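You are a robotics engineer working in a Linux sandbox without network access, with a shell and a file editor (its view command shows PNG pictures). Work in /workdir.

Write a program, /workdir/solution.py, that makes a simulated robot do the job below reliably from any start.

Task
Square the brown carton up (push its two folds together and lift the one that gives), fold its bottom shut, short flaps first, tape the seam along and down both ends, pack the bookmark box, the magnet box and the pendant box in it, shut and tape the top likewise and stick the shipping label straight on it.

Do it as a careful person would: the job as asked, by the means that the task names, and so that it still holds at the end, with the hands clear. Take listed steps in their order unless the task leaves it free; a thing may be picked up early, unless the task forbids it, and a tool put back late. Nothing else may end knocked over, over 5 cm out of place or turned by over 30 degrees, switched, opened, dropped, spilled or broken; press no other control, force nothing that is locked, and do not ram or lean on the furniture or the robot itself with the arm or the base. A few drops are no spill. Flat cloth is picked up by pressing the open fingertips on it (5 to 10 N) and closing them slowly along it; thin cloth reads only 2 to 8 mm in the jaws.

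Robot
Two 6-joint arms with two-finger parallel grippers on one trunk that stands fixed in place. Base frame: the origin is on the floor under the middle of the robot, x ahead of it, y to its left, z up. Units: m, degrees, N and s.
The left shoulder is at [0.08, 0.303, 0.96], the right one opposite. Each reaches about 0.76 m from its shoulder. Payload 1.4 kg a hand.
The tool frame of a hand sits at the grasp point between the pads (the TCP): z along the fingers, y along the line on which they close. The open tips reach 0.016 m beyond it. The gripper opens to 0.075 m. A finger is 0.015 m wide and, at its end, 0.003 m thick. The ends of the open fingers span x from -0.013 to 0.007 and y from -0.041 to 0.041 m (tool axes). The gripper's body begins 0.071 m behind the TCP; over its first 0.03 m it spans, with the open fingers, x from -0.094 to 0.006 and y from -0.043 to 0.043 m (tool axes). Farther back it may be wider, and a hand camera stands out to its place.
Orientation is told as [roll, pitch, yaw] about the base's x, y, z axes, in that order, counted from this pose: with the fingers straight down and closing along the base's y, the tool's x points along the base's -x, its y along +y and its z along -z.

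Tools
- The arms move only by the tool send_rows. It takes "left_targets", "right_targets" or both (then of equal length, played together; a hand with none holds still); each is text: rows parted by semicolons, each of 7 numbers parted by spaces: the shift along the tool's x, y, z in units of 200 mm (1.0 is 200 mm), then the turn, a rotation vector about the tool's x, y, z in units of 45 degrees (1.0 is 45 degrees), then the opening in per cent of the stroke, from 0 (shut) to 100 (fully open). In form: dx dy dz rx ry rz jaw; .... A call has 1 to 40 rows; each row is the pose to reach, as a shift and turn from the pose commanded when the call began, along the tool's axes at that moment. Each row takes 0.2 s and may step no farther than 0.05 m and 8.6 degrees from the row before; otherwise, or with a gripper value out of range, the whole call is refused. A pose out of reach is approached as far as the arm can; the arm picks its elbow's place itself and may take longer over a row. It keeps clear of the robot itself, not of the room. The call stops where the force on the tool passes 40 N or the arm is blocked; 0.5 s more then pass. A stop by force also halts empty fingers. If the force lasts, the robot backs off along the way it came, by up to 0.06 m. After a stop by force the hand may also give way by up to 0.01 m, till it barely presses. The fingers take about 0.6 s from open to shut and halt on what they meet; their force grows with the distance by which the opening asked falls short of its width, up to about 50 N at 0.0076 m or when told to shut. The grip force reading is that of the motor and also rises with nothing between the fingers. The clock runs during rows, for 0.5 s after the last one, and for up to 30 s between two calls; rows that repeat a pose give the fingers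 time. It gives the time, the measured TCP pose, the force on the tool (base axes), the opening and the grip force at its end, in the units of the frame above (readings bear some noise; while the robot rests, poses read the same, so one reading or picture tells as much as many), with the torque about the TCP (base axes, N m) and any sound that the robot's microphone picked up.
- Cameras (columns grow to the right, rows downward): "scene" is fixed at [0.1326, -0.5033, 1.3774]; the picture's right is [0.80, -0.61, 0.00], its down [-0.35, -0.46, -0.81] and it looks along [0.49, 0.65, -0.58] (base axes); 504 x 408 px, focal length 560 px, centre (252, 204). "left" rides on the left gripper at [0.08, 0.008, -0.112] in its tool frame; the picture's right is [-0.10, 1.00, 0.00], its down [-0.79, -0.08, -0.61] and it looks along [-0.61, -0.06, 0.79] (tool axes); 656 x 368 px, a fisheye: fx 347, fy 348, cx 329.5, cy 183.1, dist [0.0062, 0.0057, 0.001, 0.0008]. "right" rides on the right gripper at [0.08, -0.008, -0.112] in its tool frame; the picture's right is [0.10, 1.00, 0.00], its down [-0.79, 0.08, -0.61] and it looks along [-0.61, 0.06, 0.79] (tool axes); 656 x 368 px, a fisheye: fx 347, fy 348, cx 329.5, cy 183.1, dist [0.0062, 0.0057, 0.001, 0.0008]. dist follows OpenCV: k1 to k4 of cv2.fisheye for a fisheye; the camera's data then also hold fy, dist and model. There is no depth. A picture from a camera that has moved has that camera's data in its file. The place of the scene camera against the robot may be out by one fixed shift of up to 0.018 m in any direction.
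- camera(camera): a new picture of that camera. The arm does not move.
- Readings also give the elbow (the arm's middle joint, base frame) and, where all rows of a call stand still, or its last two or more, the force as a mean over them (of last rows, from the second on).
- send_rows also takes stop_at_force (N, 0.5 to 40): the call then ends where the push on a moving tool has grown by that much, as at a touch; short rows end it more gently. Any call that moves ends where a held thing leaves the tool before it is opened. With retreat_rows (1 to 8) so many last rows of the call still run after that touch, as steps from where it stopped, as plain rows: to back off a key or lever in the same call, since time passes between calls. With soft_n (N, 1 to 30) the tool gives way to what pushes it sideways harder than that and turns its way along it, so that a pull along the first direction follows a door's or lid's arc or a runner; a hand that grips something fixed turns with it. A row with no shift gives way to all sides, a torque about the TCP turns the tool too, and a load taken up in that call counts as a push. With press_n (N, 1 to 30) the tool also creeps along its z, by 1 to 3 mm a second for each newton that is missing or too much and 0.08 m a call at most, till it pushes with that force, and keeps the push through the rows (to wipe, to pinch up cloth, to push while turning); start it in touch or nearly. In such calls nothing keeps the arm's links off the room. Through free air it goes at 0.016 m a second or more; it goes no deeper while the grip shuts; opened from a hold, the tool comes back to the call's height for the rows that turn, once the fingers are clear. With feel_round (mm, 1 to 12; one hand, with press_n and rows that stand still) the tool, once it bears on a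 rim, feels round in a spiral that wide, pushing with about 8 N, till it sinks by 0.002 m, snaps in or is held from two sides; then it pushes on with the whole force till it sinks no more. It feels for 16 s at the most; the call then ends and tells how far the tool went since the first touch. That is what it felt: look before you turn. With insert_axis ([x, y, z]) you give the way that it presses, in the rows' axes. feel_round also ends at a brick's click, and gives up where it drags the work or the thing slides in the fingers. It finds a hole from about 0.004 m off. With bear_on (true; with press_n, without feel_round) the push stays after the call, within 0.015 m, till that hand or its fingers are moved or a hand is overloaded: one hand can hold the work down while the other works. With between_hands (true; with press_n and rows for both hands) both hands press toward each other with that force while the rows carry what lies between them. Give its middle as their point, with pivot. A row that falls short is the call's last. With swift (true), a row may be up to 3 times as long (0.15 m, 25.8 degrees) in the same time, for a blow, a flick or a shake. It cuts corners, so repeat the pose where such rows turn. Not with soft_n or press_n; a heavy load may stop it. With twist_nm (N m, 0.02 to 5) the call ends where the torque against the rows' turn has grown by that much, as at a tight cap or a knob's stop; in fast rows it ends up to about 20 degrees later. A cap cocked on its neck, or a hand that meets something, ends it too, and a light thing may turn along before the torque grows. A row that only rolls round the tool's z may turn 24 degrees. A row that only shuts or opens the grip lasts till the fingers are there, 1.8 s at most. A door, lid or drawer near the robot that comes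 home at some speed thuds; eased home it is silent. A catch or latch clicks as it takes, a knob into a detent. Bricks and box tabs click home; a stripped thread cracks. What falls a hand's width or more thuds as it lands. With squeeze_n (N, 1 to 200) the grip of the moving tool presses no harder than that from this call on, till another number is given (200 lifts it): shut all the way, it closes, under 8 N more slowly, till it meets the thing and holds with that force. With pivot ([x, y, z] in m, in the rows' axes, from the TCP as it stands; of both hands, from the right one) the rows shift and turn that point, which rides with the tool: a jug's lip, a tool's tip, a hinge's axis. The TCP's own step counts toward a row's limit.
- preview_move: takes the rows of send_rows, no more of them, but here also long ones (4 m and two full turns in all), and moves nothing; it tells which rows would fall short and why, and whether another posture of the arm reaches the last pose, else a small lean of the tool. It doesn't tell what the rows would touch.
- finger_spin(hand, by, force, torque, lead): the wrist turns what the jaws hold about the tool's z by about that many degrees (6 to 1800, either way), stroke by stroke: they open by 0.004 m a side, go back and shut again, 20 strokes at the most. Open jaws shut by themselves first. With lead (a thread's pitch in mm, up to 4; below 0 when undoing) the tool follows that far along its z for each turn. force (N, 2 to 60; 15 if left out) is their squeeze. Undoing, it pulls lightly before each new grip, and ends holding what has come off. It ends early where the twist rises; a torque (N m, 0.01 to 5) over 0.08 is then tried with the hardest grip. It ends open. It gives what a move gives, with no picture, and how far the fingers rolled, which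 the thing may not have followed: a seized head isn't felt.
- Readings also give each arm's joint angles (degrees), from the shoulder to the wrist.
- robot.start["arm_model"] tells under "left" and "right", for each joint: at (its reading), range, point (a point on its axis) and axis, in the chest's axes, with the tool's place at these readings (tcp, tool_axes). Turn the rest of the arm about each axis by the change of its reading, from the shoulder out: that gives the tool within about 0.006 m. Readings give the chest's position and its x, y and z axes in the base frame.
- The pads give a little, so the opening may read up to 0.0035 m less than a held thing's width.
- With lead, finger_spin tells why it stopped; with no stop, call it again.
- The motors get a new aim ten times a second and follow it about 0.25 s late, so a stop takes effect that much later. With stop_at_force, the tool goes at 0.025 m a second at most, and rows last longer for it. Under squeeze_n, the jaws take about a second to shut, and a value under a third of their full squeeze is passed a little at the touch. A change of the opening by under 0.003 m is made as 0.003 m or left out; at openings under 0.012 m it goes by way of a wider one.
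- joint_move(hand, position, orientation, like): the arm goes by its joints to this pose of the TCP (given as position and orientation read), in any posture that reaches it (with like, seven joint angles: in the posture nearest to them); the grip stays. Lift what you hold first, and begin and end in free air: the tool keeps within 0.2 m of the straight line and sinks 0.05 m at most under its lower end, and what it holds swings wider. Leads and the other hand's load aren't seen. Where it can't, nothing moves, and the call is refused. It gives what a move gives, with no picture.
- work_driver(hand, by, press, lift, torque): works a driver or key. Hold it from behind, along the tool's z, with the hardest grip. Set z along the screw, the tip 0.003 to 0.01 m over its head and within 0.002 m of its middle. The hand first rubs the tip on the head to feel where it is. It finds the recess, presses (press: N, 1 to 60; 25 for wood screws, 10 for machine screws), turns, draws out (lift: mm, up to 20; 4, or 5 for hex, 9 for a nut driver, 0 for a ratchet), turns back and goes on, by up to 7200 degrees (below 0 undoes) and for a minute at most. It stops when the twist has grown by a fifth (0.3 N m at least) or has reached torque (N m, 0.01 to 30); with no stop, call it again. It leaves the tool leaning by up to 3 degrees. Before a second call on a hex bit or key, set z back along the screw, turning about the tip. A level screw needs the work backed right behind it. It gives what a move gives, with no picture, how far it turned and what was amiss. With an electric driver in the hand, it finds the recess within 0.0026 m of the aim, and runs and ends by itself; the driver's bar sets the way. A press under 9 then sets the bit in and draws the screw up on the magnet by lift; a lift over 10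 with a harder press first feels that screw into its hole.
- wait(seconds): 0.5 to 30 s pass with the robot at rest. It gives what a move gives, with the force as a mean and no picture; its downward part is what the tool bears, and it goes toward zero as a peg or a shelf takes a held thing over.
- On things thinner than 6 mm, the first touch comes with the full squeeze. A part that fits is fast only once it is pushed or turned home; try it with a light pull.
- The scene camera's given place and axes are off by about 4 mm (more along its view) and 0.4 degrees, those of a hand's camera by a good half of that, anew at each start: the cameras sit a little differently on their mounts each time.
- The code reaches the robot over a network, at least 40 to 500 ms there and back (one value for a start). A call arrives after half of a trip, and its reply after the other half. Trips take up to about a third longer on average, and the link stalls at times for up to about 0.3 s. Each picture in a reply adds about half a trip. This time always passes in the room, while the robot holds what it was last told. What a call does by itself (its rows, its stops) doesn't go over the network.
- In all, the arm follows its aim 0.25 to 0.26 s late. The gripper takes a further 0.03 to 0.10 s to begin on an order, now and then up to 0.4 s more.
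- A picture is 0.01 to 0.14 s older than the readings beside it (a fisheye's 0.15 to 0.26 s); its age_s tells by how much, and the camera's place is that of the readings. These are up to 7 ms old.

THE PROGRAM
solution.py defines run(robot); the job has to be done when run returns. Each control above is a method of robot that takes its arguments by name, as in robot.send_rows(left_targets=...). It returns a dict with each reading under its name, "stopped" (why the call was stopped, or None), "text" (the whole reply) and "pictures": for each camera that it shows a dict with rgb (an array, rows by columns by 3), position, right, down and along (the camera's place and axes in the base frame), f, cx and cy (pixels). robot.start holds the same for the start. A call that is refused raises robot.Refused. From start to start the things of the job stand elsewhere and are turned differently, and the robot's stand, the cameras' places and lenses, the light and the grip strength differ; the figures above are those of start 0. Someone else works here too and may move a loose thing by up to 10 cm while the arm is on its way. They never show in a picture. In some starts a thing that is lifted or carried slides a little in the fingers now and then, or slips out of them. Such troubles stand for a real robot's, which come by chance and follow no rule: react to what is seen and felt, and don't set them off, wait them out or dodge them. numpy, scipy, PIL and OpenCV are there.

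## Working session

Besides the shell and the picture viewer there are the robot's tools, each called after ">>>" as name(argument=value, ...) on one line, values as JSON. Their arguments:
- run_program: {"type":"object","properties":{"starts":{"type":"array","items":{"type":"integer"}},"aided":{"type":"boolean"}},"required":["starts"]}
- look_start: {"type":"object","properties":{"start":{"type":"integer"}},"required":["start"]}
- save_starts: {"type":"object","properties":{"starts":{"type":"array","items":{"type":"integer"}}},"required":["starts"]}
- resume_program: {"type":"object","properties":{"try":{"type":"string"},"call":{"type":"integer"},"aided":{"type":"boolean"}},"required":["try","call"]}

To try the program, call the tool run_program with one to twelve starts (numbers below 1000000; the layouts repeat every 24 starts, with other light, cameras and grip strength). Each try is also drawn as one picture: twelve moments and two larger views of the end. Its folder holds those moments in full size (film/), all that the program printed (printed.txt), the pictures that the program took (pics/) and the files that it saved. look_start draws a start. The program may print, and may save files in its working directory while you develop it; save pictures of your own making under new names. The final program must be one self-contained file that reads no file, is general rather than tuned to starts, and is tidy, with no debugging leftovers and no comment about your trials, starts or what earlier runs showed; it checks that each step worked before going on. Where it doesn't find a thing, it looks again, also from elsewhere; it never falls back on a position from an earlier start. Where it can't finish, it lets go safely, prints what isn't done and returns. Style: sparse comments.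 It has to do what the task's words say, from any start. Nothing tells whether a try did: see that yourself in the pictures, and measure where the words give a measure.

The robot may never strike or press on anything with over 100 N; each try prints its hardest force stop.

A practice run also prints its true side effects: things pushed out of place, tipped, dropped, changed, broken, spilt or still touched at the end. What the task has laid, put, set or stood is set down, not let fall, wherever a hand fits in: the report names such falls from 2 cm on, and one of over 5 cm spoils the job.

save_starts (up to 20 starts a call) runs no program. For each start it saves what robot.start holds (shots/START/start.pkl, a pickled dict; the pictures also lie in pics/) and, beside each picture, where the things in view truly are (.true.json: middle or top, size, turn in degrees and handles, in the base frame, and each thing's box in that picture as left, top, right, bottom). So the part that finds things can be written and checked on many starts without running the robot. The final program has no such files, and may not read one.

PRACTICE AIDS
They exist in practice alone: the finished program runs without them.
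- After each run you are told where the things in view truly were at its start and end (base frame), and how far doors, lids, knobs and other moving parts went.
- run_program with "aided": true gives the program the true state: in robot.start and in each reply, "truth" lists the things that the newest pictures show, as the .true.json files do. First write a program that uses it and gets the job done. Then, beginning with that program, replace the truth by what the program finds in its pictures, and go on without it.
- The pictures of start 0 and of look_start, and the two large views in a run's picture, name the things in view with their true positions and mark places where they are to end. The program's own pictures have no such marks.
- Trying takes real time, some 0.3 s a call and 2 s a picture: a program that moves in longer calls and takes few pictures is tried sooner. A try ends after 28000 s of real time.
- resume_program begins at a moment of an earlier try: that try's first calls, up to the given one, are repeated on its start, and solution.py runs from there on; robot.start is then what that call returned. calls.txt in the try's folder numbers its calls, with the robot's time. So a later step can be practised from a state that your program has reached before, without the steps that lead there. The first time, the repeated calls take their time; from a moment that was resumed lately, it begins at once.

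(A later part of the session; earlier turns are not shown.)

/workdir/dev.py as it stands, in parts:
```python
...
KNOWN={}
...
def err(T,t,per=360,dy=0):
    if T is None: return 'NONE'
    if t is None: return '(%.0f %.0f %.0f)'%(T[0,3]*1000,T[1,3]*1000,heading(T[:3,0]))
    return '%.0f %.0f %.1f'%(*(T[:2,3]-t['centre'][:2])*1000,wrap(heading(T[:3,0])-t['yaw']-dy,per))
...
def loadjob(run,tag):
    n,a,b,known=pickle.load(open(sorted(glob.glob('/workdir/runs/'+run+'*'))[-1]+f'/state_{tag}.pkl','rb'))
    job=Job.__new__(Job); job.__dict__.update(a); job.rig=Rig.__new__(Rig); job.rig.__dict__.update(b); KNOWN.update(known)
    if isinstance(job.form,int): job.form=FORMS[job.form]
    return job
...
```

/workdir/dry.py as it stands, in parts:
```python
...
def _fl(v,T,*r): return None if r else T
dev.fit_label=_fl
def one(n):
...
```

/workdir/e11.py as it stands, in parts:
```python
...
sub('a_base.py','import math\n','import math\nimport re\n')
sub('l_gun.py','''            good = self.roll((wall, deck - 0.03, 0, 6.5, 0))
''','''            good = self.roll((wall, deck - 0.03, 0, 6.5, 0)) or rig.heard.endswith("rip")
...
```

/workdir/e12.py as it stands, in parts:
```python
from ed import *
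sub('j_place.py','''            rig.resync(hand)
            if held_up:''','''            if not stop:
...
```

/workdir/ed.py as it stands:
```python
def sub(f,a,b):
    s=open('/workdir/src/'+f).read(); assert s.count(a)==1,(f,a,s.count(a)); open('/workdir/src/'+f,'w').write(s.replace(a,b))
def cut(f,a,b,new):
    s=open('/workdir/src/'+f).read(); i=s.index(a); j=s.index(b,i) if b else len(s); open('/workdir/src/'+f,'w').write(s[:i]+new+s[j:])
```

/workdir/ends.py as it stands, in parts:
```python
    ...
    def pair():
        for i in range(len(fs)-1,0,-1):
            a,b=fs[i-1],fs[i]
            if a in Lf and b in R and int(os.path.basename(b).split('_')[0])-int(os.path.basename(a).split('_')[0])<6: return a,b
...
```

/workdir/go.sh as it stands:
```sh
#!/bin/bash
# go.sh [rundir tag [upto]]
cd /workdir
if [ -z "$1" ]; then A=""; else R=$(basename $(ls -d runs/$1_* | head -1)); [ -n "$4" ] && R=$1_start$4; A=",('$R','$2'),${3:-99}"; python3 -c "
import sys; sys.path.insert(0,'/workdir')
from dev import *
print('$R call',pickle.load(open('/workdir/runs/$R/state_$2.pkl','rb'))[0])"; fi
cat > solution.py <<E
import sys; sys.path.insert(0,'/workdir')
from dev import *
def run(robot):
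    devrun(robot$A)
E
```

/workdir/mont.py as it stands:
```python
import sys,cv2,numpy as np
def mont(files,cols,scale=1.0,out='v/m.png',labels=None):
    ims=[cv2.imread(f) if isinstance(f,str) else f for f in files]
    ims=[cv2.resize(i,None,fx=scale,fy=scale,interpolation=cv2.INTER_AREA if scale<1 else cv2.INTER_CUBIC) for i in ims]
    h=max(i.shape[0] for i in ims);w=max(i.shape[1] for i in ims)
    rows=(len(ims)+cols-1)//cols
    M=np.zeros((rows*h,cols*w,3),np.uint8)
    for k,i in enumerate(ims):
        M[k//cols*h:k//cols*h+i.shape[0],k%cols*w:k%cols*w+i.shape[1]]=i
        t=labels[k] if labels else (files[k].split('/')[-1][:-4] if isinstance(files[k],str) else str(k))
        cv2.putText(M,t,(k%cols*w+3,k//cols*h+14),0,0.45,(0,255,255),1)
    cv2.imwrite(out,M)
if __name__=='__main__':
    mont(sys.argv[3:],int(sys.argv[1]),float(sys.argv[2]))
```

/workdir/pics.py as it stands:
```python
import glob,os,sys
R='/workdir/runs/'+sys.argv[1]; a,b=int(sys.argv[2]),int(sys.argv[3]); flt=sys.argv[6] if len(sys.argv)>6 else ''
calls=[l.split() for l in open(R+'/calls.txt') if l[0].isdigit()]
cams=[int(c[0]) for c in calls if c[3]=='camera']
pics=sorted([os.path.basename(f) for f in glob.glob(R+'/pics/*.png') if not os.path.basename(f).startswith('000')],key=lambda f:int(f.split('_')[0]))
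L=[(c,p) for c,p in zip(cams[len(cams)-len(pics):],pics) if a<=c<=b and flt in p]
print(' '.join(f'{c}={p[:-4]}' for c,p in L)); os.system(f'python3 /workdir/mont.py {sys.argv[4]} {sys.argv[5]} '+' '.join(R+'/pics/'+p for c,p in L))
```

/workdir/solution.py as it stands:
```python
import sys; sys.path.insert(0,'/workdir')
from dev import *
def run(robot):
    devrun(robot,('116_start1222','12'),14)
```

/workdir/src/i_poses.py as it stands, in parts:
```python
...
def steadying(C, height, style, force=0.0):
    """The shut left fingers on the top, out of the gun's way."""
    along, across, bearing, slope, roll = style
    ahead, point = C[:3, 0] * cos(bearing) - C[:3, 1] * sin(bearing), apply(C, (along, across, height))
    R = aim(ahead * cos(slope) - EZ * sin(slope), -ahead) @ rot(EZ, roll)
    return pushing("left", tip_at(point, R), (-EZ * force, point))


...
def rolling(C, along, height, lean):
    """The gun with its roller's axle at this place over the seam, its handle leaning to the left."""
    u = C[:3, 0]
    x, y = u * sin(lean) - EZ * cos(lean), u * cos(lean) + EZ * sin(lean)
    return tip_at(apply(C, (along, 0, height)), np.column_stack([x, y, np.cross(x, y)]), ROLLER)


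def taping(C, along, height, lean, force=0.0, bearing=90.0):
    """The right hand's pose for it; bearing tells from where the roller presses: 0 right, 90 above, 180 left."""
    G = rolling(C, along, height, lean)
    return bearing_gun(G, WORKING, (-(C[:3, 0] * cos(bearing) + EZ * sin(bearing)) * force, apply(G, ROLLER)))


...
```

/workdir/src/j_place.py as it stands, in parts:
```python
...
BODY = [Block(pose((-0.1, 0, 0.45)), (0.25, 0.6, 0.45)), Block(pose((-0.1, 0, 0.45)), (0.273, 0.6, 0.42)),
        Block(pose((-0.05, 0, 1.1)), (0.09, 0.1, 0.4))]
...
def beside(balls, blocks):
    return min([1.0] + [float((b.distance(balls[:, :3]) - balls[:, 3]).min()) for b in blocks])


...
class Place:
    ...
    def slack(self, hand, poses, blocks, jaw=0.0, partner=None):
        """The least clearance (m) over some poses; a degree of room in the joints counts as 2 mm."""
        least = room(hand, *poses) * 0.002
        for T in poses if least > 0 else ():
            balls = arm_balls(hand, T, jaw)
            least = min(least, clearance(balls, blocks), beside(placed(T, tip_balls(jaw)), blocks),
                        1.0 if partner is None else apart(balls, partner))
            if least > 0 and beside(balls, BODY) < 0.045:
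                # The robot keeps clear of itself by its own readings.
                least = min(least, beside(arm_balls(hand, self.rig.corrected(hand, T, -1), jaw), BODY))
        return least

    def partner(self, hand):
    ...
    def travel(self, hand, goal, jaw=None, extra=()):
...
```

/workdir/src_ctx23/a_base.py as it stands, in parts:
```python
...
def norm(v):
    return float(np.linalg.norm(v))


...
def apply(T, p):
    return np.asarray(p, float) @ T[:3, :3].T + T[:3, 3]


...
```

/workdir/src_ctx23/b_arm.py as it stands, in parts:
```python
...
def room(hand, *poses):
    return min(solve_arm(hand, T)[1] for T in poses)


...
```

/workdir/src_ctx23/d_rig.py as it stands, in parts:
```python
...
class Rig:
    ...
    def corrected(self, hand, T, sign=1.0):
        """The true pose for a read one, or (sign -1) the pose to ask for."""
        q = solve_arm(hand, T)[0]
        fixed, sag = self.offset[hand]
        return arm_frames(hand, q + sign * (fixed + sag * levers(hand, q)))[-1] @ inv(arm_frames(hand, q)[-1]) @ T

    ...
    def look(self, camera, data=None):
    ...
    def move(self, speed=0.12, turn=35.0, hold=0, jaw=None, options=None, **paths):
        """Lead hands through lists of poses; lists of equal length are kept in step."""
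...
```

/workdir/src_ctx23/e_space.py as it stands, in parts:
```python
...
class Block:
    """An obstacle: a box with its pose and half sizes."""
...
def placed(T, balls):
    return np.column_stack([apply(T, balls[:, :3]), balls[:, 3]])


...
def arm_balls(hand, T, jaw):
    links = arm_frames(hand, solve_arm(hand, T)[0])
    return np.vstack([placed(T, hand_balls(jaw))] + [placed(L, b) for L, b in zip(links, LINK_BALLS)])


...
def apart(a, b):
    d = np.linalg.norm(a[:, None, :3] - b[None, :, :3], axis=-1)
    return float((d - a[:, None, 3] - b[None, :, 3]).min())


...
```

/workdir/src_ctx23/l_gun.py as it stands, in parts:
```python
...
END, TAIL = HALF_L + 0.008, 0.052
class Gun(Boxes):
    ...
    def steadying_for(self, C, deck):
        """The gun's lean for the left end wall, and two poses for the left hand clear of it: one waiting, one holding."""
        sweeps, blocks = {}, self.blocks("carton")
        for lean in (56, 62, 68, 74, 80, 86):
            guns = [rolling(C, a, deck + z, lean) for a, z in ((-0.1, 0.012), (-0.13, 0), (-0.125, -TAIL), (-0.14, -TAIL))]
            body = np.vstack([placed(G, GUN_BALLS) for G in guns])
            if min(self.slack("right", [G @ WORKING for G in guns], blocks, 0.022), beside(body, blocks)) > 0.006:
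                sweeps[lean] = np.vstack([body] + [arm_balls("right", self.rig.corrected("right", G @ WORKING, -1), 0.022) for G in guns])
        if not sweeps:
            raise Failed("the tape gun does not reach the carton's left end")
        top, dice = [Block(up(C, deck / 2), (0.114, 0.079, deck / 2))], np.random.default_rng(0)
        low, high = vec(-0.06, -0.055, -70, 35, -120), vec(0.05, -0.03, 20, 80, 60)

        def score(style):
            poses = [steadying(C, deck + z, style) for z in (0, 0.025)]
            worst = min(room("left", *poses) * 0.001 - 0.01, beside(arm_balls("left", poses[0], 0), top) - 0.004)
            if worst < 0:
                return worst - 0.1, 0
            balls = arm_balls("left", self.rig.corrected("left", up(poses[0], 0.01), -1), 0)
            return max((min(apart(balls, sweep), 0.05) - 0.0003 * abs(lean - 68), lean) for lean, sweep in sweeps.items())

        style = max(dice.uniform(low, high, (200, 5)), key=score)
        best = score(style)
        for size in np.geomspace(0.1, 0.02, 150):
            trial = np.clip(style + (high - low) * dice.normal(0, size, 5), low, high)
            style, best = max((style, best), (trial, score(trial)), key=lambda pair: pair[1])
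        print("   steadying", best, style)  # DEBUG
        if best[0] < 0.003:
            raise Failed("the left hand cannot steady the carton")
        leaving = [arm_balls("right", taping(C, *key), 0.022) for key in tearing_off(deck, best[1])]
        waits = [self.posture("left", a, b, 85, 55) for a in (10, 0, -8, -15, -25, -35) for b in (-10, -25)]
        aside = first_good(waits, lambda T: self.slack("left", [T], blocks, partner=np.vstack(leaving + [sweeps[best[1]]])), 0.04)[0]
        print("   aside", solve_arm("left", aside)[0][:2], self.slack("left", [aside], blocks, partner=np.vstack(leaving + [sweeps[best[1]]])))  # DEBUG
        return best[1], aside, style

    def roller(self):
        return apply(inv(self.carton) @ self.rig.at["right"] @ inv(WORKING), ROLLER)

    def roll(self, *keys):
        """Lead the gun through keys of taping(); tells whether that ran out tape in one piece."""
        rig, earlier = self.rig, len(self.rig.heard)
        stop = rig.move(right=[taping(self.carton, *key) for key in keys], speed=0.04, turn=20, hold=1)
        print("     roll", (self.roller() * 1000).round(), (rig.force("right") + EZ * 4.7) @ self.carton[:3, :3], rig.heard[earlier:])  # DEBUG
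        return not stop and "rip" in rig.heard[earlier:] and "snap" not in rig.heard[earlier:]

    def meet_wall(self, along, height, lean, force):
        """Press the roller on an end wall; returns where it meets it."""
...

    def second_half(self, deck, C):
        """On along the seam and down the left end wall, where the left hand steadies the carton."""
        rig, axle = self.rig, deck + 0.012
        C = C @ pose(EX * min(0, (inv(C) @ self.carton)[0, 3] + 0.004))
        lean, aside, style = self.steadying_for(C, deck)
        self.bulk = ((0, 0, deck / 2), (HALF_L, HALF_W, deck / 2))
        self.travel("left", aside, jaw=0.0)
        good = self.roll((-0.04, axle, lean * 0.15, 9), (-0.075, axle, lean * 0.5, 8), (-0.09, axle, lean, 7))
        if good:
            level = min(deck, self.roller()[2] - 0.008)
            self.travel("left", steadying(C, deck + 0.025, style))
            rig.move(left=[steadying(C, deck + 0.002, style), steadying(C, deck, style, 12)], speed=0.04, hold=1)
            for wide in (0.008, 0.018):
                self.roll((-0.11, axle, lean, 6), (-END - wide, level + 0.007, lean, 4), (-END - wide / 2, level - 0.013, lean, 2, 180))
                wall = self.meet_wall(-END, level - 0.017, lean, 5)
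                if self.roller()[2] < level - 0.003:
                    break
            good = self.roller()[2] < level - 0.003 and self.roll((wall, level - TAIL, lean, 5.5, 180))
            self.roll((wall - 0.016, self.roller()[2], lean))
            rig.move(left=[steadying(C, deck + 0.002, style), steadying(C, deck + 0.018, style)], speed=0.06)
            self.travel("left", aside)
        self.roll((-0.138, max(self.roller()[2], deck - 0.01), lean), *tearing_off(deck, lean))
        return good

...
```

```bash
cd /workdir && cat > t125.py <<'E'
from dev import *
from multiprocessing import Pool
def go(a):
    run,deck,wide=a
    self=loadjob(run,'10'); C=self.carton
    sweeps, blocks = {}, self.blocks("carton",'gun')
    for lean in (44,50,56, 62, 68, 74, 80, 86):
        keys=[(a,deck+z,lean,*f) for a,z,*f in ((-0.1, 0.012,6), (-0.13, 0), (-0.125, -TAIL,5.5,180), (-0.14, -TAIL))]
        guns = [rolling(C, *k[:3]) for k in keys]
        body = np.vstack([placed(G, GUN_BALLS) for G in guns])
        if min(self.slack("right", [G @ WORKING for G in guns], blocks, 0.022), beside(body, blocks)) > 0.006:
            sweeps[lean] = np.vstack([body] + [arm_balls("right", self.rig.corrected("right", taping(C,*k), -1), 0.022) for k in keys])
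    top, dice = [Block(up(C, deck / 2), (0.114, 0.079, deck / 2))], np.random.default_rng(0)
    low, high = [(vec(-0.06, -0.055, -70, 35, -120), vec(0.05, -0.03, 20, 80, 60)),(vec(-0.08, -0.06, -70, 20, -150), vec(0.07, 0.06, 60, 85, 150))][wide]
    def score(style):
        poses = [steadying(C, deck + z, style) for z in (0, 0.025)]
        worst = min(room("left", *poses) * 0.001 - 0.01, beside(arm_balls("left", poses[0], 0), top) - 0.004)
        if worst < 0:
            return worst - 0.1, 0
        balls = np.vstack([arm_balls("left", self.rig.corrected("left", T, -1), 0) for T in (poses[1],steadying(C,deck,style,12))])
        return max((min(apart(balls, sweep), 0.05) - 0.0003 * abs(lean - 68), lean) for lean, sweep in sweeps.items())
    style = max(dice.uniform(low, high, (200+1000*wide, 5)), key=score)
    best = score(style)
    for size in np.geomspace(0.1, 0.02, 150+300*wide):
        trial = np.clip(style + (high - low) * dice.normal(0, size, 5), low, high)
        style, best = max((style, best), (trial, score(trial)), key=lambda pair: pair[1])
    return a,err(C,None),list(sweeps),round(best[0]*1000),best[1],style
for r in Pool(2).imap(go,[(r,d,w) for r in ('116_start1222','116_start1198') for d in (SHUT.height,UPTURNED.height) for w in (0,1)]): print(*r)
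E
time python3 t125.py
```

```text
('116_start1222', 0.106, 0) (440 -226 -92) [44, 50, 56, 62, 68, 74] 5 68 [ -0.022  -0.052 -20.258  47.775 -25.241]
('116_start1222', 0.106, 1) (440 -226 -92) [44, 50, 56, 62, 68, 74] 6 74 [ -0.038  -0.051 -22.842  57.746 -30.198]
('116_start1222', 0.179, 0) (440 -226 -92) [44, 50, 56, 62, 68, 74] 4 74 [ -0.027  -0.046 -26.513  50.127  -1.661]
('116_start1222', 0.179, 1) (440 -226 -92) [44, 50, 56, 62, 68, 74] 9 74 [ -0.054  -0.06  -31.085  55.686 -14.421]
('116_start1198', 0.106, 0) (434 -229 -92) [44, 50, 56, 62, 68, 74, 80] 6 80 [  0.002  -0.04  -17.326  51.866 -57.758]
('116_start1198', 0.106, 1) (434 -229 -92) [44, 50, 56, 62, 68, 74, 80] 7 74 [ -0.04   -0.057 -18.785  58.337 -34.143]
('116_start1198', 0.179, 0) (434 -229 -92) [44, 50, 56, 62, 68, 74, 80] 10 80 [ -0.02   -0.055 -18.723  47.901 -20.381]
('116_start1198', 0.179, 1) (434 -229 -92) [44, 50, 56, 62, 68, 74, 80] 12 80 [ -0.031  -0.059 -22.567  52.318 -29.239]
real	0m21.791s
user	0m36.173s
sys	0m3.487s
```

```bash
cd /workdir && python3 pics.py 116_start1246 333 362 3 0.75
```

```text
334=372_scene 342=380_left 345=383_left 346=384_scene 349=387_left 352=390_right 355=393_right 358=396_right 361=399_right
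```

View /workdir/v/m.png

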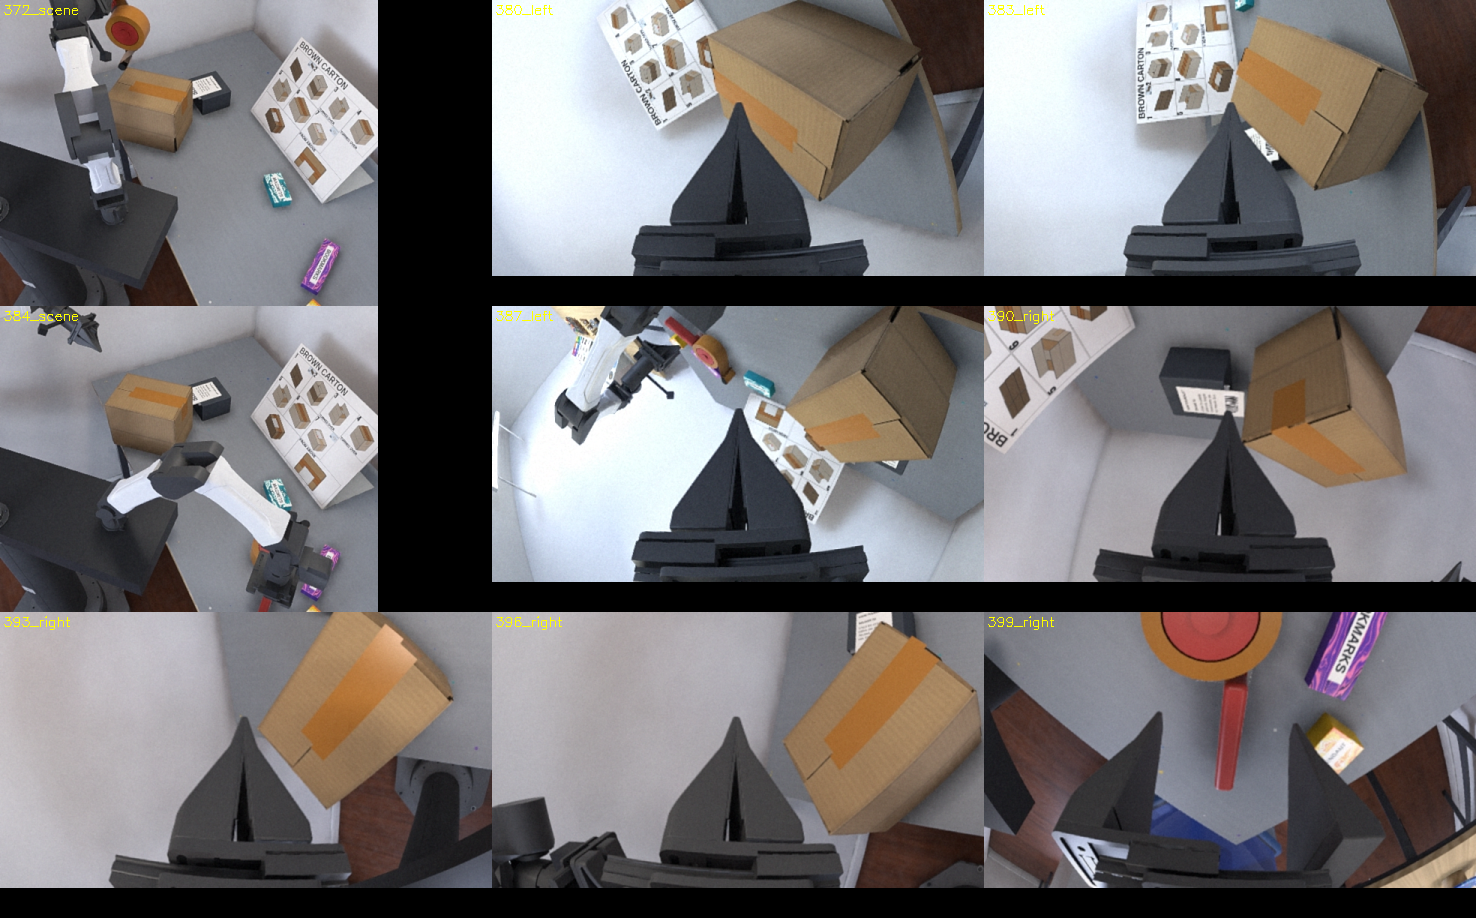

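```bash
cd /workdir && grep -n "def true_roller" -A14 dev.py; python3 - <<'E'
from ed import *
cut('l_gun.py','''            guns = [rolling(C, a, deck + z, lean) for''','''        if not sweeps:''','''            keys = ((-0.1, deck + 0.012, lean, 6), (-0.13, deck, lean), (-0.125, deck - TAIL, lean, 5.5, 180), (-0.14, deck - TAIL, lean))
            guns = [rolling(C, *key[:3]) for key in keys]
            body = np.vstack([placed(G, GUN_BALLS) for G in guns])
            if min(self.slack("right", [G @ WORKING for G in guns], blocks, 0.022), beside(body, blocks)) > 0.006:
                sweeps[lean] = np.vstack([body] + [self.as_read("right", taping(C, *key), 0.022) for key in keys])
''')
sub('l_gun.py','''            balls = arm_balls("left", self.rig.corrected("left", up(poses[0], 0.01), -1), 0)
            return max((min(apart(balls, sweep), 0.05)''','''            balls = np.vstack([self.as_read("left", T, 0) for T in (up(poses[0], 0.01), steadying(C, deck, style, 12))])
            return max((min(apart(balls, sweep), 0.04)''')
sub('l_gun.py','if best[0] < 0.003:','if best[0] < -0.01:')
sub('j_place.py','''                # The robot keeps clear of itself by its own readings.
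                least = min(least, beside(arm_balls(hand, self.rig.corrected(hand, T, -1), jaw), BODY))
        return least
''','''                least = min(least, beside(self.as_read(hand, T, jaw), BODY))
        return least

    def as_read(self, hand, T, jaw):
        """An arm where the robot, which keeps clear of itself by its own readings, takes it to be."""
        return arm_balls(hand, self.rig.corrected(hand, T, -1), jaw)
''')
cut('l_gun.py','''            for wide in (0.008, 0.018):''','''        self.roll((-0.138, max(''','''            print("    ", true_gun(self))  # DEBUG
            good = self.left_tail(level, axle, lean)
            print("    ", true_gun(self))  # DEBUG
            along, _, height = self.roller()
            hindered = height > level - TAIL + 0.012
            if not hindered:
                self.roll((along - 0.016, height, lean))
            rig.move(left=[steadying(C, deck + 0.002, style), steadying(C, deck + 0.018, style)], speed=0.06)
            self.travel("left", aside)
            if hindered:
                good = self.left_tail(level, axle, lean)
''')
sub('l_gun.py','''    def second_half(self''','''    def left_tail(self, level, axle, lean):
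        """Over the top's edge, which lies at this level, and down the wall."""
        for wide in (0.008, 0.018):
            if self.roller()[2] > level - 0.003:
                self.roll((-0.11, axle, lean, 6), (-END - wide, level + 0.007, lean, 4), (-END - wide / 2, level - 0.013, lean, 2, 180))
                self.meet_wall(-END, level - 0.017, lean, 5)
                print("    ", true_gun(self))  # DEBUG
        wall, _, height = self.roller()
        return height < level - 0.003 and self.roll((wall, level - TAIL, lean, 5.5, 180))

    def second_half(self''')
E
```

```text
134:def true_roller(job):
135-    job.rig.look('scene'); g=KNOWN['red tape gun']; c,h=vec(*g['centre']),vec(*g['handles'][0])
136-    K=kframe(); mid=K[:3,3]; C=job.carton
137-    G=job.rig.at['right']@inv(WORKING); mine=math.degrees(math.acos(G[2,2]))
138-    lat=(c-mid)@C[:3,1]+0.14*sin(g['tilt']-90)
139-    return 'true lat %.0f (mine %.0f) tilt %d (mine %.1f) handle lat %.0f (mine %.0f) low %.0f'%(lat*1000,job.roller()[1]*1000,g['tilt'],mine,(h-mid)@C[:3,1]*1000,apply(inv(C)@G,(-0.086,-0.018,0.029))[1]*1000,(g['foot_top_z'][0]-TABLE)*1000)
140-_tr=true_roller
141:def true_roller(job):
142-    try: return _tr(job)
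143-    except KeyError: return 'no truth'
144-def contacts(rig):
145-    s=''
146-    for h in HANDS:
147-        w=KNOWN[h+' wall']; c=vec(*w['centre']); e2=unit(vec(*w['pivot'])-c)*(1 if h=='left' else -1)
148-        v=unit(vec(*KNOWN[h+' top flap']['centre'])-KNOWN[h+' bottom flap']['centre']) if 0 else -unit(w['axis']); n=np.cross(v,e2)
149-        s+=' | '+h[0]+' '+' '.join(str(((apply(rig.at[h],(x,0.003*np.sign(rig.at[h][:3,1]@n)*-MIRROR[h],0.016))-c)@np.c_[n,v,e2]*1000).round(0)) for x in (0.007,-0.013))
150-    return s
```

```bash
cd /workdir && cat >> dev.py <<'E'
def true_gun(job):
    try:
        KNOWN.pop('red tape gun',None); job.rig.look('right'); g=KNOWN['red tape gun']; c,h=vec(*g['centre']),vec(*g['handles'][0]); C=job.carton
        G=job.rig.at['right']@inv(WORKING); d=(c-h)@C[:3,:3]; m=(G[:3,:3]@vec(0.086,0.018,0))@C[:3,:3]
        f=lambda d:'lean %.0f yaw %.0f'%(math.degrees(math.atan2(d[0],-d[2]))-11.8,math.degrees(math.asin(d[1]/norm(d))))
        return 'gun true %s tilt %d; mine %s tilt %.0f; centre off %s'%(f(d),g['tilt'],f(m),math.degrees(math.acos(G[2,2])),((c-apply(G,(0,0,0.029)))@C[:3,:3]*1000).round())
    except Exception as e: return 'no truth '+repr(e)
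E
sed -i 's/^dev.fit_label=_fl/dev.fit_label=_fl; dev.true_gun=lambda j:""/' dry.py; tail -n 12 dry.py; time python3 dry.py 22 5 17 6 2>&1 | tail -20 | cut -c1-250
```

```text
        except Failed as e: res=f'FAILED in {name}: {e} '+' '.join(f.name for f in traceback.extract_tb(e.__traceback__)[2:])
        except Exception: res=' '.join(f'{f.name}:{f.lineno}' for f in traceback.extract_tb(sys.exc_info()[2])[2:])+' '+repr(sys.exc_info()[1])
    odd=[];step=''
    for l in buf.getvalue().splitlines():
        if l.startswith('STEP'): step=l[5:14]
        elif 'slid' in l: res+=' slid %.0f %.0f'%(lambda g:(g[0]*1000,g[1]))(eval(l.split('slid')[1].split(')')[0]+')'))
        elif 'label (' in l: res+=' '+l.split('label')[1].split('|')[0]
        elif 'OUT OF' in l or 'NOVIEW' in l or 'trouble' in l: odd.append(step+':'+l)
    return f'{n:2d} cpu {time.time()-t:.0f} sim {j.rig.robot.t:.0f} calls {j.rig.robot.n} {res}'+(f'\n     {len(odd)} odd: {odd[0]} .. {odd[-1]}' if odd else '')
if __name__=='__main__':
  with Pool(2) as p:
    for s in p.imap(one,[int(a) for a in sys.argv[1:]] or range(24)): print(s,flush=True)
22 cpu 50 sim 911 calls 359 ok D (429 -304 -105) slid 113 25  (-1, -12, 30, -8) 0.010886380498915108 [0. 0. 0.]
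     4 odd: making ro:NOVIEW flat carton left .. shutting :OUT OF REACH left [52. 53. 28. 56. 80. 44.]
 5 cpu 46 sim 875 calls 353 ok D (459 -128 -99) slid 58 14  (-1, 0, 30, 0) 0.047793962578948954 [0. 0. 0.]
17 cpu 45 sim 875 calls 359 ok D (451 -170 -89) slid 58 37  (-1, 0, 30, 0) 0.038907812604658504 [0. 0. 0.]
 6 cpu 36 sim 830 calls 336 ok D (486 -110 -78)  (-1, 0, 30, 8) 0.018131566434756878 [0. 0. 0.]
real	1m31.804s
user	2m54.255s
sys	0m2.531s
```

```bash
cd /workdir && echo 42 > cap.txt && ./go.sh && df -h /workdir | tail -1
```

```text
/dev/vda        252G  8.7G   73G  11% /
```

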